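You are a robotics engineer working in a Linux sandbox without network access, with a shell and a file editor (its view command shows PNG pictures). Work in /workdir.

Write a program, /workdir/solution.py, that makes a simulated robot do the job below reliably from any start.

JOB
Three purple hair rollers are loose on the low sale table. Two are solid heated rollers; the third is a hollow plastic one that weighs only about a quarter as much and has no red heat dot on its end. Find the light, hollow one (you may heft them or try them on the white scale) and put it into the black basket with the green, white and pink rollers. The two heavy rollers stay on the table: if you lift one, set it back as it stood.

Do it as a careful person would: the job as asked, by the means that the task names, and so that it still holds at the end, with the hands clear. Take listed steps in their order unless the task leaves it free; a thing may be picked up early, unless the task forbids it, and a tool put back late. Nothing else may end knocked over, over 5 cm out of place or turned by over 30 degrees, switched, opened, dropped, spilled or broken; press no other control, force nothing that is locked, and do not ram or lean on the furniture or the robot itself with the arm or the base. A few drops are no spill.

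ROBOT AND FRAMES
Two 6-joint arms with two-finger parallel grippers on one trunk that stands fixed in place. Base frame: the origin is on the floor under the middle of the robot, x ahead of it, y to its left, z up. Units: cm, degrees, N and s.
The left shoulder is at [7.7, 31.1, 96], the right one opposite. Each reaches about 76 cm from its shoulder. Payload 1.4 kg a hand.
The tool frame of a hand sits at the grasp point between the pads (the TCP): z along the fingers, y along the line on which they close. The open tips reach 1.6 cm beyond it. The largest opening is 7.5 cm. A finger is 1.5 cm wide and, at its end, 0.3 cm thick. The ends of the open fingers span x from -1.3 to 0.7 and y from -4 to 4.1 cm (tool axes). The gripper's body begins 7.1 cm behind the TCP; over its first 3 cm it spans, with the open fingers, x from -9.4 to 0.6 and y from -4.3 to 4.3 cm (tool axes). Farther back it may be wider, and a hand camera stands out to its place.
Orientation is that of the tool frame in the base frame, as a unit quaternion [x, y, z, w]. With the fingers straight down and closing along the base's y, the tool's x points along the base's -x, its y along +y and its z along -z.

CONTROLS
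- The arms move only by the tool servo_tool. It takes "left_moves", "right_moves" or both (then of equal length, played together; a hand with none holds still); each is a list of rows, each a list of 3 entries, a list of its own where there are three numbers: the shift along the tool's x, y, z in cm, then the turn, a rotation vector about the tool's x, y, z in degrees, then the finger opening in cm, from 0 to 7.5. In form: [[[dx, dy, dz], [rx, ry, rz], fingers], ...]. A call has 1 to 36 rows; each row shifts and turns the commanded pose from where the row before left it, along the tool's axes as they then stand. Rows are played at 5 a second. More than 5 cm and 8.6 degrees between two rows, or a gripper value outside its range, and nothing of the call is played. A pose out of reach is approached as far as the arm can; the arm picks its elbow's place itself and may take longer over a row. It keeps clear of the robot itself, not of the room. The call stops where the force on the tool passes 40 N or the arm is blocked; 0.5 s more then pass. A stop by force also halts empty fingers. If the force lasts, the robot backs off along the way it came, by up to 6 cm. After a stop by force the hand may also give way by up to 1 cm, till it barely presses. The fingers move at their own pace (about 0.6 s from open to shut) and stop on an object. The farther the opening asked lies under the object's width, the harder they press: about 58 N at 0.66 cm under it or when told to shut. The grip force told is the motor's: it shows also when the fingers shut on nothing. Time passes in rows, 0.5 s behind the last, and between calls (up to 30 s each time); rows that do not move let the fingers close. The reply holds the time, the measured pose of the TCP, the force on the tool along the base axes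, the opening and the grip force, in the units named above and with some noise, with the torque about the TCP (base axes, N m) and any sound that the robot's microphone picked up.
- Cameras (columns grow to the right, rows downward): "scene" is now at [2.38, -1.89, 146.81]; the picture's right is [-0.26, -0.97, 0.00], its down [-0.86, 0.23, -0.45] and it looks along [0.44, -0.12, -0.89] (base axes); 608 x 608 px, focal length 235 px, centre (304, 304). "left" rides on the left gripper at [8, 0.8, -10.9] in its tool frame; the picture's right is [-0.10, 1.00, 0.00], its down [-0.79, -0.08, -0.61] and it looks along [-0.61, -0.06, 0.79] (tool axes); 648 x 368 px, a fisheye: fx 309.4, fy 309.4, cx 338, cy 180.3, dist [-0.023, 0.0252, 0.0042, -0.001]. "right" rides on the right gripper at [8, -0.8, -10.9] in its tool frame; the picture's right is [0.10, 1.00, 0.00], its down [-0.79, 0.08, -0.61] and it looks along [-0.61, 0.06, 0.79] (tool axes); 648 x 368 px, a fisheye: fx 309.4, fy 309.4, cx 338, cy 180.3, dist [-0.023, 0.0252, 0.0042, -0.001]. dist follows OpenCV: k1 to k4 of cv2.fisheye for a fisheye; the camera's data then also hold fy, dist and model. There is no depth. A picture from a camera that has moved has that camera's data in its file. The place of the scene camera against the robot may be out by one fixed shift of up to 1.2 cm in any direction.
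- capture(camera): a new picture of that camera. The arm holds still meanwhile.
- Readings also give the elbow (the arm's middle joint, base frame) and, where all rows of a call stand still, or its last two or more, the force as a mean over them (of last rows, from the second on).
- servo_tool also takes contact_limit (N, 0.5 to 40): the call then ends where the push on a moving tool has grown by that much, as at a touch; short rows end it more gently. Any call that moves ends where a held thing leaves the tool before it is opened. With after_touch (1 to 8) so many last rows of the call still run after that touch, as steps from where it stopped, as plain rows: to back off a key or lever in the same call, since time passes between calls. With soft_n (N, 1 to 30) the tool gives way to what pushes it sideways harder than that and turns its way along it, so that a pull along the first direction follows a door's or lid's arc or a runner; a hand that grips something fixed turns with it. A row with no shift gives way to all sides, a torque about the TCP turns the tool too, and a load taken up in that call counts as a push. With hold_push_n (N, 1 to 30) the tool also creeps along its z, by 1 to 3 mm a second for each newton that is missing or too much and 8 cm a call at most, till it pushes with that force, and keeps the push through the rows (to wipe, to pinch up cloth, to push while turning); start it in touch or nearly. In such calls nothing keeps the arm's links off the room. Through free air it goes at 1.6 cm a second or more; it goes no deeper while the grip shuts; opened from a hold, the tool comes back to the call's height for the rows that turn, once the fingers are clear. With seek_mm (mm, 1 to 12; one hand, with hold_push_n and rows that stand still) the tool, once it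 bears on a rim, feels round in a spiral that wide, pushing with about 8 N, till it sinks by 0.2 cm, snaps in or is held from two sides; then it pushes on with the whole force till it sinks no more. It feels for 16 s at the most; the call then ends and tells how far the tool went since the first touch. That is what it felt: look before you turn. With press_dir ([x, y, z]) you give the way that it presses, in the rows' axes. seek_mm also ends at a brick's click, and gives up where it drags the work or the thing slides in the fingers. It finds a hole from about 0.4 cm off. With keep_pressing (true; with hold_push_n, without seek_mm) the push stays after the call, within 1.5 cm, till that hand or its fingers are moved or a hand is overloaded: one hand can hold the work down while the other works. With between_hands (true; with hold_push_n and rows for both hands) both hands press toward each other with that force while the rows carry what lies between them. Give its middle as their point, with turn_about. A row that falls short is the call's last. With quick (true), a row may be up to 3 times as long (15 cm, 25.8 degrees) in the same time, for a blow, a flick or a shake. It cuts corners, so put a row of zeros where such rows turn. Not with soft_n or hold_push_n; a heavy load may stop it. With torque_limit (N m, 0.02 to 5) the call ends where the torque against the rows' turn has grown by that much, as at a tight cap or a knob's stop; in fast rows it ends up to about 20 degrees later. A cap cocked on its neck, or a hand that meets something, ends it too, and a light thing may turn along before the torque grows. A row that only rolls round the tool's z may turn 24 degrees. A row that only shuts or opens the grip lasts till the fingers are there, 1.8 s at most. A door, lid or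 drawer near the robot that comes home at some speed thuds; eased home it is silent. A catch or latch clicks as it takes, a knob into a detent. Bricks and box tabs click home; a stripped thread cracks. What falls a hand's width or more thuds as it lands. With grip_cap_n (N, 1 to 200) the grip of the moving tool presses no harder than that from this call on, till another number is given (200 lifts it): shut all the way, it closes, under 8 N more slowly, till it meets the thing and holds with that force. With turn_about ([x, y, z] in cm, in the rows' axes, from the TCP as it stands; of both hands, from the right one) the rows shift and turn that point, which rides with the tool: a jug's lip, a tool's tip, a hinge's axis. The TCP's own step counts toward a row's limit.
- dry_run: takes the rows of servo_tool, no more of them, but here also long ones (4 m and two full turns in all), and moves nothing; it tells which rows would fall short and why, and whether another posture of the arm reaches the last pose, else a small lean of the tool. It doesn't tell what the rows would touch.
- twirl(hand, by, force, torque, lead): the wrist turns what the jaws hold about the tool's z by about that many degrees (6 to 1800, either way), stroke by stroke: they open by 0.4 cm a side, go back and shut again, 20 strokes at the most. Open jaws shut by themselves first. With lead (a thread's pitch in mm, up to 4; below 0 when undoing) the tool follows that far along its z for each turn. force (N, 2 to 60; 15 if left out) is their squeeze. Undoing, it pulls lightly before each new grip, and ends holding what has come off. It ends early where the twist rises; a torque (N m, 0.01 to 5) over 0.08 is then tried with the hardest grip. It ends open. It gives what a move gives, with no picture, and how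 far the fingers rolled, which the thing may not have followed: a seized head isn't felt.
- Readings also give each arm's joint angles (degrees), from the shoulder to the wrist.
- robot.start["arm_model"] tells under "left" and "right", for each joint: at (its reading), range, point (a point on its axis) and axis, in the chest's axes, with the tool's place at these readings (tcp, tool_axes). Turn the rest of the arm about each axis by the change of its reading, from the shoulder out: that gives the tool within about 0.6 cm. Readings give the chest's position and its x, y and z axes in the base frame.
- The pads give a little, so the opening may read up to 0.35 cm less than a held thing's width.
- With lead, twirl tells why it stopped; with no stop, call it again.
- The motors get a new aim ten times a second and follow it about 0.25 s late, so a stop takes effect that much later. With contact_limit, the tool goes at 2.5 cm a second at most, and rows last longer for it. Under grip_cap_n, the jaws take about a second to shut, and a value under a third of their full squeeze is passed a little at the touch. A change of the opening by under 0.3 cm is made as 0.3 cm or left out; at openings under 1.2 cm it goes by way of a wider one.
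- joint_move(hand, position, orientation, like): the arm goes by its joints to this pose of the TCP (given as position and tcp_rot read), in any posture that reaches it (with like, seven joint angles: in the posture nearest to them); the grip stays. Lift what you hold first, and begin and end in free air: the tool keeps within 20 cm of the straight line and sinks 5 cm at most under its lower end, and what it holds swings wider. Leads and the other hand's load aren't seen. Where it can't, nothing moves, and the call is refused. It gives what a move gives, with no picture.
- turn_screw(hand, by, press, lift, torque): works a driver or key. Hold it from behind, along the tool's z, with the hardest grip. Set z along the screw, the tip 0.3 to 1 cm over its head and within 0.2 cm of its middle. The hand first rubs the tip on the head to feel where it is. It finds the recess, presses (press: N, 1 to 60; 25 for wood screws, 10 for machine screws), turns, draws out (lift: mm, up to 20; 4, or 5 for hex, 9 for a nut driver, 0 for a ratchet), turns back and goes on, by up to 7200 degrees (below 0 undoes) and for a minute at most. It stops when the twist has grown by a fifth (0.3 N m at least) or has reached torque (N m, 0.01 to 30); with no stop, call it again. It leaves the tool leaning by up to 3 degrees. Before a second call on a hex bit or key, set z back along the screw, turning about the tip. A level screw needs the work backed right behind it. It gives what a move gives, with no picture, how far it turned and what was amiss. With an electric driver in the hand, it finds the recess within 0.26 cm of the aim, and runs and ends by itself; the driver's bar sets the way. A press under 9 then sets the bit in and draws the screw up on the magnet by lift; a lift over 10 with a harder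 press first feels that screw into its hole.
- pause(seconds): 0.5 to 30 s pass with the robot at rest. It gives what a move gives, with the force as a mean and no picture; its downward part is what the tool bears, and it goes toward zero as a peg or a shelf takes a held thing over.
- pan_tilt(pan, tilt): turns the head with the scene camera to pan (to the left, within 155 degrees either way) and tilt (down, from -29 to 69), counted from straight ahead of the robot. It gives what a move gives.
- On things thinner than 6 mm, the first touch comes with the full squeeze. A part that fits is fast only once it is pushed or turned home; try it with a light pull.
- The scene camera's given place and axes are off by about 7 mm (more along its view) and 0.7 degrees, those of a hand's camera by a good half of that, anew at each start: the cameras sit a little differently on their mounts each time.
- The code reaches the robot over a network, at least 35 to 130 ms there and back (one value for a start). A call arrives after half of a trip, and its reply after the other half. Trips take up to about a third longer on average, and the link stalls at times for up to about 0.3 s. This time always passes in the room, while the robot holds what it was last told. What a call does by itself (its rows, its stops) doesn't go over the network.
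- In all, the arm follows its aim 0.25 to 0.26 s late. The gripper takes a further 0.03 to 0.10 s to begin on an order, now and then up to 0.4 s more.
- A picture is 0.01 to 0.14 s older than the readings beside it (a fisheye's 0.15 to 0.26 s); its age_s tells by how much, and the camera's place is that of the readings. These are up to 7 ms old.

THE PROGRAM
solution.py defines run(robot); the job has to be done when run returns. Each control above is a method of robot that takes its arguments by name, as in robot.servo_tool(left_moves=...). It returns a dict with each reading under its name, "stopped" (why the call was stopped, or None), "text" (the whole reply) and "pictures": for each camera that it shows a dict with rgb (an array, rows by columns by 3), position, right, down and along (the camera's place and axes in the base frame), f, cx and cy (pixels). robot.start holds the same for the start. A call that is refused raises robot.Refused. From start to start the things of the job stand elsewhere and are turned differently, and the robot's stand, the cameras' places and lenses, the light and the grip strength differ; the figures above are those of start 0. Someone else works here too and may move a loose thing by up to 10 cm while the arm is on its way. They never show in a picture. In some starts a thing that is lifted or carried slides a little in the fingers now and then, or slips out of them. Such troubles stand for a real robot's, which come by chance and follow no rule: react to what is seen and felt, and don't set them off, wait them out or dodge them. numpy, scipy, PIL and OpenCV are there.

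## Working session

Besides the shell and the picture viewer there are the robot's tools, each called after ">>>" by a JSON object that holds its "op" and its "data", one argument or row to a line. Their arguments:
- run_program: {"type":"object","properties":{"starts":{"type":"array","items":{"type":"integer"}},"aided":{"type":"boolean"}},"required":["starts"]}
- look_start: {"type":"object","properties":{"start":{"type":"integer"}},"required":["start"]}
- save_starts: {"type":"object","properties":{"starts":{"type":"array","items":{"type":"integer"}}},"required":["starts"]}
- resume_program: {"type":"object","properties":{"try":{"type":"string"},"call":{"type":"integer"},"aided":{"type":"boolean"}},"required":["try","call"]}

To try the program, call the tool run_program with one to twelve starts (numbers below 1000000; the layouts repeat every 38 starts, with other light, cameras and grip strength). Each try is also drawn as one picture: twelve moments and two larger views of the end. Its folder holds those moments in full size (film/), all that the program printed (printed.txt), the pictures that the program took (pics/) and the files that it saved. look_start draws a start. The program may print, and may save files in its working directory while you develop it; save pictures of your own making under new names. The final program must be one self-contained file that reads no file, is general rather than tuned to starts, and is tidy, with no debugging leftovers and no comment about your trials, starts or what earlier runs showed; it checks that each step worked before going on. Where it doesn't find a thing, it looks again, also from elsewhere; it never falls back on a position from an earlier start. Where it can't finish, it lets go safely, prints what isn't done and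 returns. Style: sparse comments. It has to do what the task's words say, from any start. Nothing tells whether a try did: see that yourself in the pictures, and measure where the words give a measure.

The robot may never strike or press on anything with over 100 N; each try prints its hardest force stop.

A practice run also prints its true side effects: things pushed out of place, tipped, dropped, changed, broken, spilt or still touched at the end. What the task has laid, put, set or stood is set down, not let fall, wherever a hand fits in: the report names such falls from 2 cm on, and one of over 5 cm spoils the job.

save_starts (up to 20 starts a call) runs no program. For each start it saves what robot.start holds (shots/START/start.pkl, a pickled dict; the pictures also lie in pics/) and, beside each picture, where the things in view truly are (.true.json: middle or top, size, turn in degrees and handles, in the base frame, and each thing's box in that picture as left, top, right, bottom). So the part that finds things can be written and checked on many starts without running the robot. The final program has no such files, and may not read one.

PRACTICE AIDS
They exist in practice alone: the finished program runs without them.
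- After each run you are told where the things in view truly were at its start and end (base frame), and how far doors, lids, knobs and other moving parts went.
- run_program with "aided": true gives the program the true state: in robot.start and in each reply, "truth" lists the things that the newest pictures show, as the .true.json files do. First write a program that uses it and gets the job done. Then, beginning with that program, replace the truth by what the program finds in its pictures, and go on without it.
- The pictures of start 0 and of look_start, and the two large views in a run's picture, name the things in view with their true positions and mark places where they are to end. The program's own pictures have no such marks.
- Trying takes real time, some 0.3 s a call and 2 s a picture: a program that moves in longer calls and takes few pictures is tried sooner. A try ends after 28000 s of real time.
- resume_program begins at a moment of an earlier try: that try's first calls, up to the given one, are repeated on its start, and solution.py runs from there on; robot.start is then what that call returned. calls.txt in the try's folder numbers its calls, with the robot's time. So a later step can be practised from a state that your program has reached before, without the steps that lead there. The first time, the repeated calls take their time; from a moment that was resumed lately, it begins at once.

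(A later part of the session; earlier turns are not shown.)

```bash
cd /workdir; cat dev/mk.sh; wc dev/main.py dev/wrap.py; sed -n 1,420p dev/main.py
```

```text
#!/bin/bash
cat /workdir/dev/main.py /workdir/dev/wrap.py > /workdir/solution.py
 1249  6869 58437 dev/main.py
  132   664  5877 dev/wrap.py
 1381  7533 64314 total
"""Put the hollow purple hair roller, the one without a red dot, into the black basket.

The cameras track the rollers, the basket and the hands' pose errors together. Grips and
paths are chosen for clearance; when no single grip serves both the pick and the basket,
the roller is stood on a free part of the table and taken again from there.
Units: cm, degrees, N.
"""
from collections import namedtuple

import cv2
import numpy as np
from scipy.ndimage import gaussian_filter1d, map_coordinates
from scipy.spatial.transform import Rotation

Shape = namedtuple("Shape", "flange barrel half")
Thing = namedtuple("Thing", "name colour shape centre axis")
Pick = namedtuple("Pick", "cost hand grip heading opening")

UP = np.array([0.0, 0.0, 1.0])
SIDE = {"left": 1, "right": -1}
TABLE = 70.0
HOLLOW = Shape(2.1, 1.9, 3.2)
HEATED = Shape(1.9, 1.5, 3.0)
ROLLERS = {"hollow": HOLLOW, "heated1": HEATED, "heated2": HEATED}

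BASKET_HALF = np.array([13.65, 10.15])
BASKET_TAPER = 0.215
BASKET_WALL = 0.8
BASKET_FLOOR = TABLE + 0.3
RIM = TABLE + 10.0
STOCK = [(colour, along, across)
         for colour, along in (("green", -7.95), ("white", -2.65), ("pink", 7.95))
         for across in (-3.5, 3.5)]
FREE_ROW = 2.65

UPPER_ARM, FOREARM, FOREARM_BEND, WRIST_LINK = 26.4, 25.22, np.radians(13.78), 7.4
WRIST_TO_TCP = np.array([4.45, 0.0, 16.6])
JOINT_PLAY = np.radians([0.2, 0.8, 0.3, 0.3, 0.3, 0.3])
OPEN = 7.5
SLACK = 1.6
GRIP_FORCE = 20.0
GRIP_DEPTH = 1.7
UNREACHABLE = 50.0
DOT_CONTRAST = 0.03


class Retry(Exception):
    """A step went wrong in a way that a new look and a new plan may mend."""


class GiveUp(Exception):
    """The job cannot be finished."""


# Geometry

def dot(a, b):
    return (a * b).sum(-1)


def unit(v):
    return v / np.maximum(np.linalg.norm(v, axis=-1, keepdims=True), 1e-9)


def vector(*parts):
    return np.stack(np.broadcast_arrays(*parts), -1).astype(float)


def level(angle):
    return vector(np.cos(np.radians(angle)), np.sin(np.radians(angle)), 0)


def bearing(v):
    return np.degrees(np.arctan2(v[..., 1], v[..., 0]))


def turn(rotvec):
    rotvec = np.array(rotvec, float)
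    matrices = Rotation.from_rotvec(rotvec.reshape(-1, 3), degrees=True).as_matrix()
    return matrices.reshape(rotvec.shape + (3,))


def turn_between(a, b):
    return Rotation.from_matrix(a.swapaxes(-1, -2) @ b).as_rotvec(degrees=True)


def apply(matrix, v):
    return (matrix @ v[..., None])[..., 0]


def corrected(p, rot, error):
    return p + apply(rot, error[..., :3]), rot @ turn(error[..., 3:])


def tool_axes(heading, tilt):
    """Fingers leaning from straight down toward `heading`, closing level."""
    heading, tilt = np.broadcast_arrays(heading, np.radians(tilt))
    z = level(heading) * np.sin(tilt)[..., None] - UP * np.cos(tilt)[..., None]
    y = level(heading + 90)
    return np.stack([np.cross(y, z), y, z], -1)


def raised(p, rot, lift, slant=0.0):
    """A pose higher up and `slant` times as far back, leaning more to stay in reach."""
    back = rot[..., 2] * [1, 1, 0]
    return p + lift * (UP - slant * back), rot @ turn([0, -0.55 * lift * (1 - slant), 0])


def corner_distance(a, b):
    return np.hypot(np.maximum(a, 0), np.maximum(b, 0)) + np.minimum(np.maximum(a, b), 0)


def disc(radius):
    return cv2.getStructuringElement(cv2.MORPH_ELLIPSE, (2 * radius + 1, 2 * radius + 1))


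def minimise(cost, low, high, rows=1, tries=40, start=None):
    """Independent random searches, one per row; `cost` takes rows x tries x parameters."""
    rng = np.random.default_rng(0)
    low, high = np.array(low, float), np.array(high, float)
    index = np.arange(rows)
    x = rng.uniform(low, high, (rows, tries, low.shape[-1]))
    if start is not None:
        x[:, 0] = start
    for spread in (0.25, 0.12, 0.06, 0.03, 0.015, 0):
        costs = cost(x)
        best = x[index, costs.argmin(1)]
        x = np.clip(best[:, None] + spread * (high - low) * rng.normal(size=x.shape), low, high)
        x[:, 0] = best
    return best, costs.min(1)


# The arms

def arm_base(hand):
    return np.array([6.0, 30.0 * SIDE[hand], 96.0])


def joints_for(hand, p, rot):
    """Joint angles (radians; swing, three pitches, yaw, roll) and the reach left over."""
    wrist = p - rot @ WRIST_TO_TCP - arm_base(hand)
    out, across = level(bearing(wrist)), level(bearing(wrist) + 90)
    x, z = rot[..., 0], rot[..., 2]
    pitch = np.arctan2(dot(z, out), z[..., 2]) % (2 * np.pi)
    ahead = dot(wrist, out) - 2 - WRIST_LINK * np.sin(pitch)
    above = wrist[..., 2] - WRIST_LINK * np.cos(pitch)
    span = np.hypot(ahead, above)
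    bend = np.arccos(np.clip((span ** 2 - UPPER_ARM ** 2 - FOREARM ** 2)
                             / (2 * UPPER_ARM * FOREARM), -1, 1))
    shoulder = np.arctan2(ahead, above) - np.arctan2(FOREARM * np.sin(bend),
                                                     UPPER_ARM + FOREARM * np.cos(bend))
    elbow = bend + FOREARM_BEND
    x0 = out * np.cos(pitch)[..., None] - UP * np.sin(pitch)[..., None]
    joints = vector(np.radians(bearing(wrist)), shoulder, elbow, pitch - shoulder - elbow,
                    np.arcsin(np.clip(dot(z, across), -1, 1)),
                    np.arctan2(dot(x, np.cross(z, x0)), dot(x, x0)))
    return joints, UPPER_ARM + FOREARM - span


def links_for(hand, joints):
    """Shoulder, elbow and wrist points, and the tool's pose."""
    swing, shoulder, elbow, pitch, yaw, roll = np.moveaxis(joints[..., None], -2, 0)
    out, across = level(np.degrees(swing[..., 0])), level(np.degrees(swing[..., 0]) + 90)

    def link(angle):
        return out * np.sin(angle) + UP * np.cos(angle)

    last = shoulder + elbow + pitch
    points = np.cumsum([arm_base(hand) + 2 * out, UPPER_ARM * link(shoulder),
                        FOREARM * link(shoulder + elbow - FOREARM_BEND),
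                        WRIST_LINK * link(last)], 0)
    z = link(last) * np.cos(yaw) + across * np.sin(yaw)
    x0 = link(last + np.pi / 2)
    x = x0 * np.cos(roll) + np.cross(z, x0) * np.sin(roll)
    rot = np.stack([x, np.cross(z, x), z], -1)
    return points, points[-1] + rot @ WRIST_TO_TCP, rot


def reach_margin(hand, p, rot):
    """Room to the nearest limit of the arm, in cm or in tens of degrees."""
    joints, slack = joints_for(hand, p, rot)
    low, high = np.array([[-110, -30, 2, -88, -88, -118], [110, 118, 175, 88, 88, 118]])
    joints = np.degrees(joints)
    return np.minimum(slack, np.minimum(joints - low, high - joints).min(-1) / 10)


def finger_points(opening, sign):
    points = []
    for z, back, thick in ((1.5, -0.6, 0.3), (0.4, -1.4, 0.6), (-0.8, -2.4, 1.0), (-2, -3.6, 1.5),
                           (-3.3, -5.3, 2.2), (-4.8, -9.3, 3.3), (-6.4, -9.3, 3.3)):
        for x in np.linspace(back, 0.7, int((0.7 - back) / 2.2) + 2):
            layers = (0, 1) if z > -3 else (0, 0.5, 1) if x > 0 else (1,)
            points += [(x, sign * (opening / 2 + k * thick), z, 0) for k in layers]
    return np.array(points)


def hand_parts(hand, opening):
    """The hand as convex groups of balls (x, y, z, radius) in the tool frame."""
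    y = 0.8 * SIDE[hand]
    return [finger_points(opening, 1), finger_points(opening, -1),
            np.array([(x, y, -7.6, 1) for x in (-8.4, -4.4, -0.4) for y in (-3.6, -1.2, 1.2, 3.6)]),
            np.array([(-4.45, 0, z, 3) for z in (-10.5, -14, -18)]),
            np.array([(x, y, -12.1, 0.5) for x in np.arange(-1, 7.5, 1.2)] + [(8.7, y, -11.9, 1.5)])]


def held_pose(grip):
    """Centre and axis, in the tool frame, of a roller held as (x, y, z, tilt, skew)."""
    tilt, skew = np.radians(grip[..., 3]), np.radians(grip[..., 4])
    return grip[..., :3], vector(-np.sin(tilt) * np.cos(skew), np.sin(skew), -np.cos(tilt) * np.cos(skew))


def by_ends(grip):
    return abs(grip[..., 4]) > 45


def held_width(grip):
    return 2 * np.where(by_ends(grip), HOLLOW.half, HOLLOW.flange)


def release_opening(grip):
    return float(min(held_width(grip).max() + SLACK, OPEN))


def resting_tilt(grip):
    """The tool's tilt at which the held roller stands or lies flat."""
    return grip[..., 3] - 90 * (grip[..., 3] > 80)


def grip_choices(lying):
    """Families of grips on a roller at rest, each with what it costs in safety."""
    def family(tilts, above, turned, skew):
        return vector(above * np.sin(np.radians(tilts)), 0, above * np.cos(np.radians(tilts)),
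                      tilts + turned, skew)

    if lying:
        tilts = np.arange(0, 57, 4.0)
        return [(family(tilts, 0.6, 90 - skew, skew), 0.002 * tilts) for skew in (0, 90)]
    tilts, depths = (a.ravel() for a in np.meshgrid(np.arange(-4, 73, 3.0), [GRIP_DEPTH, 1.1, 0.5]))
    return [(family(tilts, HOLLOW.half - depths, 0, 0), 0.4 * (GRIP_DEPTH - depths) ** 2 + 0.002 * abs(tilts))]


def roller_points(grip):
    centre, axis = held_pose(grip)
    a = unit(np.cross([1, 0, 0] if by_ends(grip) else [0, 1, 0], axis))
    angle = np.radians(np.arange(0, 360, 30))[:, None]
    ring = HOLLOW.flange * (np.cos(angle) * a + np.sin(angle) * np.cross(axis, a))
    points = np.vstack([centre + k * HOLLOW.half * axis + ring for k in (-1, -0.35, 0.35, 1)])
    return np.c_[points, np.zeros(len(points))]


# Pictures

def sample(image, uv, order=0):
    return map_coordinates(image, [uv[..., 1], uv[..., 0]], order=order, output=np.float32)


class View:
    """One picture, its colour classes, and its camera fixed in a frame (p, rot)."""

    def __init__(self, camera, picture, frame):
        self.camera, self.picture, self.frame = camera, picture, frame
        self.mount = frame[1].T @ (picture["position"] - frame[0])
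        self.mount_axes = frame[1].T @ self.axes_of(picture)
        rgb = picture["rgb"].astype(np.float32) / 255
        top = rgb.max(2)
        grey = rgb[(top > 0.35) & (top < 0.98) & (np.ptp(rgb, axis=2) < 0.25 * top)]
        if len(grey) > 1000:
            rgb /= np.median(grey / grey.mean(1, keepdims=True), 0)
        self.rgb = cv2.GaussianBlur(rgb, (0, 0), 0.6)
        hue, sat, val = cv2.split(cv2.cvtColor(self.rgb, cv2.COLOR_RGB2HSV))
        masks = {"purple": (hue > 240) & (hue < np.where(val < 0.6, 312, 296)) & (sat > 0.22) & (val > 0.08),
                 "green": (hue > 125) & (hue < 170) & (sat > 0.25) & (val > 0.55),
                 "pink": (hue > 296) & (hue < 345) & (sat > 0.15) & (val > 0.65),
                 "white": (sat < 0.12) & (val > 0.68),
                 "bright": val > 0.33}
        self.masks = {name: mask.astype(np.float32) for name, mask in masks.items()}
        self.light = self.rgb.mean(2)
        self.purple = (self.rgb[..., 0] + self.rgb[..., 2]) / 2 - self.rgb[..., 1]
        self.clear = np.zeros(hue.shape, np.float32)
        self.clear[3:-3, 3:-3] = 1

    @staticmethod
    def axes_of(picture):
        axes = np.array([picture["right"], picture["down"], picture["along"]], float).T
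        return Rotation.from_matrix(axes).as_matrix()

    def eye(self, error):
        p, rot = corrected(*self.frame, error)
        return p + rot @ self.mount, rot @ self.mount_axes

    def project(self, points, eye):
        """Pixels of points (..., n, 3) for an eye, or for one eye per leading index."""
        c = (points - eye[0][..., None, :]) @ eye[1]
        pic = self.picture
        if "dist" in pic:
            r = np.hypot(c[..., 0], c[..., 1]) + 1e-9
            angle = np.arctan2(r, c[..., 2])
            scale = angle * np.polyval([*pic["dist"][::-1], 1], np.minimum(angle, 1.4) ** 2) / r
        else:
            scale = 1 / np.maximum(c[..., 2], 1.0)
        return (c[..., :2] * scale[..., None] * [pic["f"], pic.get("fy", pic["f"])]
                + [pic["cx"] - 0.5, pic["cy"] - 0.5])

    def blanked(self, groups, eye, margin):
        """The clear mask without what these convex groups of balls cover."""
        covered = np.zeros(self.clear.shape, np.uint8)
        spokes = np.vstack([np.eye(3), -np.eye(3)])
        for balls in groups:
            points = (balls[:, None, :3] + balls[:, None, 3:] * spokes).reshape(-1, 3)
            uv = np.clip(self.project(points, eye), -5000, 5000).astype(np.int32)
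            cv2.fillConvexPoly(covered, cv2.convexHull(uv), 1)
        return self.clear * (cv2.dilate(covered, disc(margin)) == 0)


def probes(thing, eye):
    """Points that should, and points that should not, show a thing's colour."""
    radius, barrel, half = thing.shape
    centre, axis = thing.centre[..., None, :], thing.axis[..., None, :]
    if thing.colour != "purple":
        ring = level(np.arange(0, 360, 60))
        top = centre + half * axis
        return top + np.vstack([[0, 0, 0], 0.7 * radius * ring]), top + (radius + 0.6) * ring
    to_eye = eye[0][..., None, :] - centre
    axis = axis * np.sign(dot(to_eye, axis))[..., None]
    side = unit(np.cross(axis, to_eye))
    near = np.cross(side, axis)
    inner = [(s * half, 0.75 * t * barrel, 0) for s in (-0.9, -0.3, 0.3, 0.9) for t in (-1, 0, 1)]
    inner += [(s * (half - 0.25), 0.35 * t * radius, -0.7 * s * radius)
              for s in (-1, 1) for t in (-1, 1)]
    outer = [(s * half, t * (radius + 0.5), 0) for s in (-0.8, 0, 0.8) for t in (-1, 1)]
    outer += [(s * (half + 0.4), 0.3 * t * radius, -s * (radius + 0.4))
              for s in (-1, 1) for t in (-1, 1)]
    return [centre + k[:, :1] * axis + k[:, 1:2] * side + k[:, 2:] * near
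            for k in (np.array(inner), np.array(outer))]


def overlap(view, thing, eye, clear):
    """About 1 where the picture shows the thing, -1 where it shows bare table."""
    inner, outer = (view.project(points, eye) for points in probes(thing, eye))
    mask = view.masks[thing.colour]
    hit = sample(mask, inner, 1)
    miss = (1 - hit) * (sample(view.masks["bright"], inner) if thing.colour == "purple" else 0.5)
    spill = sample(mask, outer, 1) * sample(clear, outer)
    return ((hit - miss) * sample(clear, inner)).mean(-1) - 0.7 * spill.mean(-1)


def outline(thing, eye):
    """Points and tangents of a purple roller's silhouette, or of another's top edge."""
    radius, barrel, half = thing.shape
    centre, axis = thing.centre, thing.axis
    height = (eye - centre) @ axis
    near = unit(eye - centre - height * axis)
    side = np.cross(axis, near)
    distance = max((eye - centre) @ near, 1e-3)
    angle = np.radians(np.arange(7.5, 360, 15))[:, None]
    ring = np.cos(angle) * near + np.sin(angle) * side
    if thing.colour != "purple":
        return centre + half * axis + radius * ring, np.cross(axis, ring)
    points, tangents = [], []
    facing = np.cos(angle[:, 0]) - radius / distance
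    for end in (1, -1):
        arc = ring[facing < -0.2 if end * height > half else facing > 0.2]
        points.append(centre + end * half * axis + radius * arc)
        tangents.append(np.cross(axis, arc))
    if distance > radius:
        cos = barrel / distance
        for sign in (1, -1):
            line = (centre + barrel * (cos * near + sign * np.sqrt(1 - cos ** 2) * side)
                    + np.linspace(-1, 1, 9)[:, None] * (half - 0.8) * axis)
            for end in (half - 0.2, 0.2 - half):
                rays = line - eye
                crossing = eye + rays * ((end - height) / (rays @ axis + 1e-9))[:, None]
                line = line[np.linalg.norm(crossing - centre - end * axis, axis=1) > radius]
            points.append(line)
            tangents.append(np.tile(axis, (len(line), 1)))
    return np.vstack(points), np.vstack(tangents)


def find_edges(view, colour, uv, normals, span):
    """Where a colour ends along each outward normal, and whether it clearly does."""
    steps = np.arange(-span - 3, span + 3.1, 0.5)
    lines = uv[:, None] + steps[:, None] * normals[:, None]
    profile = sample(view.purple if colour == "purple" else view.light, lines, 1)
    inside, clear = sample(view.masks[colour], lines), sample(view.clear, lines)
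    drop = -2 * gaussian_filter1d(profile, 1.5, axis=1, order=1)
    k = np.arange(6, len(steps) - 6)
    strength = drop[:, k] * inside[:, k - 5] * (1 - inside[:, k + 5]) * clear[:, k - 5] * clear[:, k + 5]
    i, j = np.arange(len(uv)), k[strength.argmax(1)]
    before, peak, after = drop[i, j - 1], drop[i, j], drop[i, j + 1]
    shift = np.clip(0.5 * (before - after) / np.minimum(before - 2 * peak + after, -1e-9), -1, 1)
    return (uv + (steps[j] + 0.5 * shift)[:, None] * normals,
            strength.max(1) > (0.015 if colour == "purple" else 0.03))


# What is where

class World:
    """A joint estimate of the cameras' pose errors, the basket, the rollers and the grip."""

    SIZES = {"scene": 6, "left": 6, "right": 6, "basket": 3, "grip": 5, **dict.fromkeys(ROLLERS, 3)}

    def __init__(self):
        ends = np.cumsum(list(self.SIZES.values()))
        self.at = {name: slice(end - size, end) for (name, size), end in zip(self.SIZES.items(), ends)}
        self.x = np.zeros(ends[-1])
        self.cov = np.eye(ends[-1])
        self.reset("scene", 0, [0.8] * 3 + [0.6] * 3)
        for hand in SIDE:
            self.reset(hand, 0, [0.5] * 3 + [3] * 3)
        self.known = set()
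        self.lying = set()
        self.holder = None
        self.table = None
        self.rng = np.random.default_rng(0)

    def __getitem__(self, name):
        return self.x[self.at[name]].copy()

    def reset(self, name, value, spread):
        block = self.at[name]
```

```bash
cd /workdir; sed -n 420,850p dev/main.py
```

```text
        block = self.at[name]
        self.x[block] = value
        self.cov[block] = self.cov[:, block] = 0
        self.loosen(name, spread)

    def loosen(self, name, spread):
        self.cov[self.at[name], self.at[name]] += np.diag(np.square(spread))

    def variants(self, name, values):
        x = np.tile(self.x, (len(values), 1))
        x[:, self.at[name]] = values
        return x

    def in_basket_frame(self, along, across, basket=None):
        basket = self["basket"] if basket is None else basket
        along, across = np.asarray(along)[..., None], np.asarray(across)[..., None]
        return basket * [1, 1, 0] + along * level(basket[..., 2]) + across * level(basket[..., 2] + 90)

    def outside_basket(self, points):
        """Level distance to the basket's outer wall, negative within."""
        basket = self["basket"]
        offset = points - basket * [1, 1, 0]
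        inset = BASKET_TAPER * np.clip(RIM - points[..., 2], 0, RIM - TABLE)
        return corner_distance(abs(offset @ level(basket[2])) - BASKET_HALF[0] + inset,
                               abs(offset @ level(basket[2] + 90)) - BASKET_HALF[1] + inset)

    def ground(self, points):
        return np.where(self.outside_basket(points * [1, 1, 0]) < 0, BASKET_FLOOR, TABLE)

    def parts(self, name, x=None, view=None, lying=None):
        """The rollers that one block of the state stands for."""
        x = self.x if x is None else x
        value = x[..., self.at[name]]
        up = UP + 0 * value[..., :1]
        if name == "basket":
            return [Thing(name, colour, HOLLOW, self.in_basket_frame(along, across, value)
                          + (BASKET_FLOOR + HOLLOW.half) * UP, up) for colour, along, across in STOCK]
        if name == "grip":
            p, rot = corrected(*view.frame, x[..., self.at[view.camera]])
            centre, axis = held_pose(value)
            return [Thing(name, "purple", HOLLOW, p + apply(rot, centre), apply(rot, axis))]
        shape = ROLLERS[name]
        lying = name in self.lying if lying is None else lying
        height = self.ground(value) + (shape.flange if lying else shape.half)
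        return [Thing(name, "purple", shape, vector(value[..., 0], value[..., 1], height),
                      level(value[..., 2]) if lying else up)]

    def roller(self):
        return self.parts("hollow")[0]

    def distance(self, points, without=(), table=True):
        """From points to the nearest obstacle."""
        wall = abs(self.outside_basket(points) + BASKET_WALL / 2) - BASKET_WALL / 2
        nearest = corner_distance(wall, points[..., 2] - RIM)
        if table:
            nearest = np.minimum(nearest, points[..., 2] - TABLE)
        for name in self.known.difference(without):
            for thing in self.parts(name):
                offset = points - thing.centre
                along = offset @ thing.axis
                radial = np.sqrt(np.maximum(np.einsum("...i,...i", offset, offset) - along ** 2, 0))
                nearest = np.minimum(nearest, corner_distance(radial - thing.shape.flange,
                                                              abs(along) - thing.shape.half))
        return nearest

    def in_sight(self, view, thing, points, eye):
        steps = np.arange(0.7, 22, 0.5)
        rays = points[:, None] + steps[:, None] * unit(eye[0] - points)[:, None]
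        before_eye = steps < np.linalg.norm(eye[0] - points, axis=1)[:, None]
        blocked = self.distance(rays, (thing.name,), table=False) < np.minimum(0.1 * steps, 0.6)
        seen = ~(blocked & before_eye).any(1) & (sample(view.clear, view.project(points, eye)) > 0)
        if thing.colour != "purple":
            seen &= unit(eye[0] - points)[:, 2] > 0.25
        return seen

    def presence(self, view, name):
        """The shares of a thing that are in sight, that show its colour and that show another."""
        eye = view.eye(self[view.camera])
        shares = []
        for thing in self.parts(name, view=view):
            points = probes(thing, eye)[0]
            seen, uv = self.in_sight(view, thing, points, eye), view.project(points, eye)
            hit = sample(view.masks[thing.colour], uv) > 0
            other = ~hit & ((sample(view.masks["bright"], uv) > 0) | (name == "basket"))
            shares.append([seen.mean(), (seen & hit).mean(), (seen & other).mean()])
        return np.mean(shares, 0)

    def absent(self, view, name):
        seen, shown, other = self.presence(view, name)
        return other > 0.35 and other > 0.55 * seen

    def misfits(self, view, name):
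        """Whether a purple roller's outline is in sight and yet runs off the picture's edges."""
        _, _, _, seen, found = self.trace(view, self.parts(name, view=view)[0], 3)
        return seen.sum() >= 14 and found.sum() < 0.4 * seen.sum()

    def clear_of_others(self, view, name):
        """The clear mask without the other purple rollers that are where they should be."""
        eye = view.eye(self[view.camera])
        others = [self.parts(other)[0] for other in self.known - {name, "basket"}]
        groups = [outline(thing, eye[0])[0] for thing in others
                  if overlap(view, thing, eye, view.clear) > 0.15]
        return view.blanked([np.c_[g, np.zeros(len(g))] for g in groups], eye, 1)

    def score(self, view, name, values, clear, lying=None):
        eye = view.eye(self[view.camera])
        things = self.parts(name, self.variants(name, values), view, lying)
        return np.mean([overlap(view, thing, eye, clear) for thing in things], 0)

    def search(self, view, name, values, steps, clear, lying=None):
        """The best of the values for one block, polished within the given steps."""
        for scale in (0.6, 0.3, 0):
            scores = self.score(view, name, values, clear, lying)
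            best = values[scores.argmax()]
            values = best + scale * np.array(steps) * self.rng.normal(size=(200, len(best)))
            values[0] = best
        return best, scores.max()

    @staticmethod
    def grid(centre, radius, step, angles=(0,)):
        line = np.arange(-radius, radius + 0.01, step)
        cells = np.stack(np.meshgrid(line, line, angles), -1).reshape(-1, 3)
        return cells[np.hypot(cells[:, 0], cells[:, 1]) <= radius] + centre * [1, 1, 0]

    def find_basket(self, view):
        eye = view.eye(self[view.camera])
        cells = self.grid(np.array([45.0, 0, 0]), 95, 1.2)
        tops = Thing("basket", "green", HOLLOW, cells + (BASKET_FLOOR + HOLLOW.half) * UP, UP + 0 * cells)
        greens = cells[overlap(view, tops, eye, view.clear) > 0.4]
        if not len(greens):
            return False
        yaws = np.arange(0, 360, 6)
        values = np.vstack([(greens[:, None] - along * level(yaws) - across * level(yaws + 90)
                             + yaws[:, None] * UP).reshape(-1, 3) for _, along, across in STOCK[:2]])
        best, score = self.search(view, "basket", values, [1, 1, 5], view.clear)
        if score < 0.5:
            return False
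        self.reset("basket", best, [2, 2, 8])
        self.known.add("basket")
        return True

    def find_roller(self, view, name, centre, radius, better_than=0.45, may_lie=False):
        clear = self.clear_of_others(view, name)
        results = []
        for lying in (False, True) if may_lie else (name in self.lying,):
            values = self.grid(centre, radius, 1.0, np.arange(0, 180, 20) if lying else (0,))
            free = self.distance(values * [1, 1, 0] + (TABLE + 2) * UP, (name,), table=False) > 1
            best, score = self.search(view, name, values[free], [1, 1, 15 * lying], clear, lying)
            results.append((score - 0.05 * (lying and may_lie), lying, best))
        score, lying, best = max(results, key=lambda result: result[0])
        if score < better_than:
            return False
        self.reset(name, best, [2, 2, 20])
        self.known.add(name)
        self.lying = self.lying - {name} | ({name} if lying else set())
        return True

    def dot_contrast(self, view, name):
        """How much redder the middle of a roller's top is than the rest; None if unseen."""
        eye = view.eye(self[view.camera])
        thing = self.parts(name)[0]
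        top = thing.centre + thing.shape.half * UP
        ring = level(np.arange(0, 360, 30))
        points = top + np.vstack([[0, 0, 0], 0.35 * ring, 0.7 * ring, 1.4 * ring])
        if (name in self.lying or unit(eye[0] - top)[2] < 0.3
                or not self.in_sight(view, thing, points[:25], eye).all()):
            return None
        uv = view.project(points, eye)
        red, blue = sample(view.rgb[..., 0], uv, 1), sample(view.rgb[..., 2], uv, 1)
        redness = (red - blue) / (red + blue + 1e-3)
        return np.sort(redness[:25])[-2] - np.median(redness[25:])

    def identify(self, view):
        """Find the three purple rollers and name the one without a dot."""
        self.known -= set(ROLLERS)
        for name in [*ROLLERS, *ROLLERS]:
            if not self.find_roller(view, name, self["basket"], 48, 0.35):
                self.known -= set(ROLLERS)
                return False
        contrasts = [self.dot_contrast(view, name) for name in ROLLERS]
        if None in contrasts or sum(c > DOT_CONTRAST for c in contrasts) != 2:
            self.known -= set(ROLLERS)
            return False
        places = [self[name] for name in ROLLERS]
        for name, k in zip(ROLLERS, np.argsort(contrasts)):
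            self.reset(name, places[k], [2, 2, 20])
        for name in ROLLERS:
            self.find_roller(view, name, self[name], 2, 0)
        return True

    def align(self, view):
        """A rough camera error, from where the colours lie in the picture."""
        block = self.at[view.camera]
        root = np.linalg.cholesky(self.cov[block, block])
        best = np.zeros(6)
        for scale in (1.3, 0.5, 0.25):
            draws = best + scale * self.rng.normal(size=(500, 6))
            draws[0] = best
            errors = self[view.camera] + draws @ root.T
            eyes = view.eye(errors)
            fit = sum(overlap(view, thing, eyes, view.clear)
                      for name in self.known for thing in self.parts(name))
            best = draws[(fit - 0.02 * dot(draws, draws)).argmax()]
        return self[view.camera] + root @ best

    def measure_grip(self, view):
        """Fit how the roller sits in the fingers; False if it cannot be made out."""
        if self.misfits(view, "grip"):
            steps = np.array([0.6, 0.1, 0.6, 10, 1])
            values = self["grip"] + 1.5 * steps * self.rng.normal(size=(2000, 5))
            best, score = self.search(view, "grip", values, steps, view.clear)
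            if score < 0.4:
                return False
            self.reset("grip", best, 2 * steps)
        self.loosen("grip", [0.3, 0.1, 0.3, 3, 1])
        self.refine(view, ["grip"], self[view.camera])
        return not self.misfits(view, "grip")

    def refine(self, view, names, start):
        """Fit the outlines of the named things to the picture's edges."""
        block = self.at[view.camera]
        prior, prior_info = self.x.copy(), np.linalg.inv(self.cov)
        self.x[block] = start
        info = prior_info
        noise = 1.0 if view.camera == "scene" else 2.0
        for span in (4, 3, 2, 2) if view.camera == "scene" else (12, 8, 5, 3, 3):
            marks = self.edge_marks(view, names, span)
            if not marks:
                break
            for _ in range(2):
                nudged = self.x + np.vstack([np.zeros(len(prior)), 0.01 * np.eye(len(prior))])
                eyes = view.eye(nudged[:, block])
                things = {name: self.parts(name, nudged, view) for name in names}
                misfit = []
                for name, k, axis, offsets, normals, edges in marks:
                    thing = things[name][k]
                    swing = np.cross(axis, thing.axis)[:, None]
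                    points = thing.centre[:, None] + offsets + np.cross(swing, offsets)
                    misfit.append(dot(view.project(points, eyes) - edges, normals))
                misfit = np.hstack(misfit)
                slope = (misfit[1:] - misfit[0]) / 0.01
                weight = 1 / (1 + (3 * misfit[0] / span) ** 2) / noise ** 2
                info = prior_info + (slope * weight) @ slope.T
                self.x -= np.linalg.solve(info, slope @ (weight * misfit[0]) + prior_info @ (self.x - prior))
        self.cov = np.linalg.inv(info)

    def trace(self, view, thing, span):
        """Outline points, their normals and edges in the picture, and which are seen and found."""
        eye = view.eye(self[view.camera])
        points, tangents = outline(thing, eye[0])
        uv = view.project(points, eye)
        normals = unit(view.project(points + 0.05 * tangents, eye) - uv)[:, ::-1] * [1, -1]
        normals *= np.sign(dot(normals, uv - uv.mean(0)))[:, None]
        edges, found = find_edges(view, thing.colour, uv, normals, span)
        seen = self.in_sight(view, thing, points, eye)
        return points, normals, edges, seen, seen & found

    def edge_marks(self, view, names, span):
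        marks = []
        for name in names:
            for k, thing in enumerate(self.parts(name, view=view)):
                points, normals, edges, _, good = self.trace(view, thing, span)
                if good.sum() >= 6:
                    marks.append((name, k, thing.axis, points[good] - thing.centre, normals[good], edges[good]))
        return marks

    def update(self, view):
        """Take in a picture; things that it should show but does not are forgotten and returned."""
        for name in self.known:
            self.loosen(name, [0.1, 0.1, 0.3])
        block = self.at[view.camera]
        expected, rough = self[view.camera], self.align(view)
        self.x[block] = rough
        lost = {name for name in self.known if self.absent(view, name)}
        self.known -= lost
        self.x[block] = expected
        self.refine(view, sorted(self.known), rough)
        return lost

    def map_table(self, view):
        """Spots on the table top, each with its distance from anything that is not."""
        line = np.arange(-55, 55, 0.5)
        cells = np.stack(np.meshgrid(line, line, [0]), -1)[:, :, 0] + self["basket"] * [1, 1, 0]
        uv = view.project(cells + TABLE * UP, view.eye(self["scene"]))
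        red, green, blue = (sample(view.rgb[..., k], uv, 1) + 0.02 for k in range(3))
        yellow = cv2.GaussianBlur(np.log((red + green) / 2 / blue), (0, 0), 1)
        plain = (sample(view.clear * view.masks["bright"], uv) > 0) & (abs(yellow) < 0.25)

        corners = self.in_basket_frame(*(np.array([[1, 1, -1, -1], [1, -1, 1, -1]]) * (BASKET_HALF[:, None] - 4)))
        feet = np.vstack([corners] + [self[name] for name in ROLLERS])
        between = np.zeros(yellow.shape, np.uint8)
        cv2.fillConvexPoly(between, cv2.convexHull(np.int32(2 * (feet - cells[0, 0])[:, :2])), 1)
        between = cv2.dilate(between, disc(3))
        top = between.copy()
        bare = plain & (between > 0) & (self.outside_basket(cells + RIM * UP) > 1)
        far = plain & (cv2.dilate(between, disc(40)) == 0)
        if bare.any() and far.any():
            wood, floor = np.percentile(yellow[bare], 65), np.median(yellow[far])
            if wood - floor > 0.02:
                like = plain & (yellow > wood - 0.4 * (wood - floor)) & (yellow < wood + 0.05)
                like = cv2.morphologyEx(np.uint8(like), cv2.MORPH_OPEN, disc(4))
                _, labels = cv2.connectedComponents(like | between)
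                top = np.uint8(labels == labels[between > 0][0])
                top = cv2.morphologyEx(top, cv2.MORPH_CLOSE, disc(8))
        inset = cv2.distanceTransform(top, cv2.DIST_L2, 5)[::5, ::5] / 2
        self.table = cells[::5, ::5][inset > 4], inset[inset > 4]


# Planning

def risk(clearance):
    return 2 * np.exp(-np.maximum(clearance, -1) / 0.7) + 5 * np.maximum(-1 - clearance, 0)


class Planner:
    """Rates and chooses true tool poses."""

    def __init__(self, world):
        self.world = world
        self.spots, self.onward = np.zeros((0, 3)), np.zeros(0)

    def commanded(self, hand, p, rot):
        error = self.world[hand]
        rot = rot @ turn(-error[3:])
        return p - rot @ error[:3], rot

    def carried(self, hand, opening):
        held = [roller_points(self.world["grip"])] if self.world.holder == hand else []
        return np.vstack(hand_parts(hand, opening) + held)

    def clearance(self, balls, p, rot, without=(), table=True):
        points = p[..., None, :] + balls[:, :3] @ rot.swapaxes(-1, -2)
        gaps = points[..., 2] - RIM - balls[:, 3]
        low = gaps < 3
        gaps[low] = (self.world.distance(points[low], without, table)
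                     - np.broadcast_to(balls[:, 3], low.shape)[low])
        return gaps.min(-1)

    def station_cost(self, hand, p, rot, opening, slant):
        """Cost of working at tool poses and of the last stretch down to them."""
        path = [raised(p, rot, lift, slant) for lift in (0, 2, 5)]
        margin = np.min([reach_margin(hand, *self.commanded(hand, *pose)) for pose in path], 0)
        cost = UNREACHABLE - margin
        ok = margin > 0.25
        balls = np.vstack(hand_parts(hand, opening))
        gap = np.min([self.clearance(balls, q[ok], r[ok], ("hollow",)) for q, r in path], 0)
        swing = np.degrees(abs(joints_for(hand, p[ok], rot[ok])[0][:, 5]))
        cost[ok] = (np.minimum(risk(gap), 20) + 0.6 * np.exp(-margin[ok] / 0.5)
                    + 0.1 * (swing / 90) ** 2)
        return cost

    @staticmethod
    def pick_pose(centre, heading, grip):
        rot = tool_axes(heading, resting_tilt(grip))
        return centre - apply(rot, grip[..., :3]), rot

    def picks(self, hand, centres, grips, opening, around=None, span=115):
        """For each row of resting places and grips: the best heading and its cost."""
        centres, grips = centres.reshape(-1, 1, 3), grips.reshape(-1, 1, 5)
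        around = bearing(centres.mean((0, 1)) - arm_base(hand)) if around is None else around

        def cost(x):
            return self.station_cost(hand, *self.pick_pose(centres, x[..., 0], grips), opening, 1.0)

        best, costs = minimise(cost, [around - span], [around + span], max(len(centres), len(grips)), 14)
        return best[:, 0], costs + risk((opening - held_width(grips[:, 0])) / 2 + 0.6)

    def square_heading(self, hand, grip):
        """The heading nearest to straight out that suits a grip on the lying roller."""
        radial = bearing(self.world.roller().centre - arm_base(hand))
        return radial + (self.world["hollow"][2] + grip[4] - radial + 90) % 180 - 90

    def put_pose(self, place, grip):
        """The tool's pose at a place (along and across the basket, heading, drop, lean)."""
        foot = self.world.in_basket_frame(place[..., 0], place[..., 1])
        rot = tool_axes(place[..., 2], resting_tilt(grip) + place[..., 4])
        rise = np.minimum(abs(apply(rot, held_pose(grip)[1])[..., 2]), 1)
        height = (self.world.ground(foot) + place[..., 3]
                  + HOLLOW.half * rise + HOLLOW.flange * np.sqrt(1 - rise ** 2))
        return foot + height[..., None] * UP - apply(rot, grip[..., :3]), rot

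    def puts(self, hand, grips, spots=None, tries=40):
        """For each row of grips and table spots: the best place and its cost. No spots: the basket."""
        world, grips = self.world, grips.reshape(-1, 1, 5)
        upright = not by_ends(grips).any() and grips[..., 3].max() <= 80
        lean = 50 if by_ends(grips).any() else 14
        if spots is None:
            middle = vector([FREE_ROW], 0, bearing(world["basket"] - arm_base(hand)), 0, 0)
            span = np.array([1.5, 5, 115, 1.2 if upright else 3.5, lean])
        else:
            offset, yaw = spots - world["basket"] * [1, 1, 0], world["basket"][2]
            middle = vector(offset @ level(yaw), offset @ level(yaw + 90), bearing(spots - arm_base(hand)), 0, 0)
            span = np.array([1, 1, 115, 0, lean])

        def tidied(x):
            return vector(x[..., 0], x[..., 1], x[..., 2], np.maximum(x[..., 3], 0),
                          x[..., 4] - np.clip(x[..., 4], -6, 6))

        def cost(x):
            place = tidied(x)
            p, rot = self.put_pose(place, grips)
            centre, axis = held_pose(grips)
            room = np.min([world.distance(p + apply(rot, centre + k * axis), ("hollow",), table=False)
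                           for k in (-1.8, 1.8)], 0) - HOLLOW.flange
            return (self.station_cost(hand, p, rot, release_opening(grips), 0.0) + 0.7 * risk(room)
                    + 0.4 * place[..., 3] + 0.2 * place[..., 3] ** 2
                    + 0.008 * place[..., 4] ** 2 * ~by_ends(grips))

        best, costs = minimise(cost, (middle - span)[:, None], (middle + span)[:, None],
                               max(len(grips), len(middle)), tries)
        return tidied(best), costs

    def plan(self, relay_cost):
        """The next pick; also rates the table spots at which the roller could change hands."""
        world, roller = self.world, self.world.roller()
        lying = "hollow" in world.lying
        picks, finals, direct = [], [], []
        for hand in SIDE:
            for grips, grip_costs in grip_choices(lying):
                limits = (self.square_heading(hand, grips[0]), 0) if lying else ()
                options = [(*self.picks(hand, roller.centre, grips, opening, *limits), opening)
                           for opening in {OPEN, release_opening(grips)}]
                for k, put_cost in enumerate(self.puts(hand, grips)[1]):
                    headings, costs, opening = min(options, key=lambda option: option[1][k])
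                    picks.append(Pick(costs[k] + grip_costs[k], hand, grips[k], headings[k], opening))
                    direct.append(picks[-1]._replace(cost=picks[-1].cost + put_cost))
                    finals.append(picks[-1]._replace(cost=grip_costs[k] + put_cost))

        def cheapest(options, count):
            return sorted(options, key=lambda option: option.cost)[:count]
```

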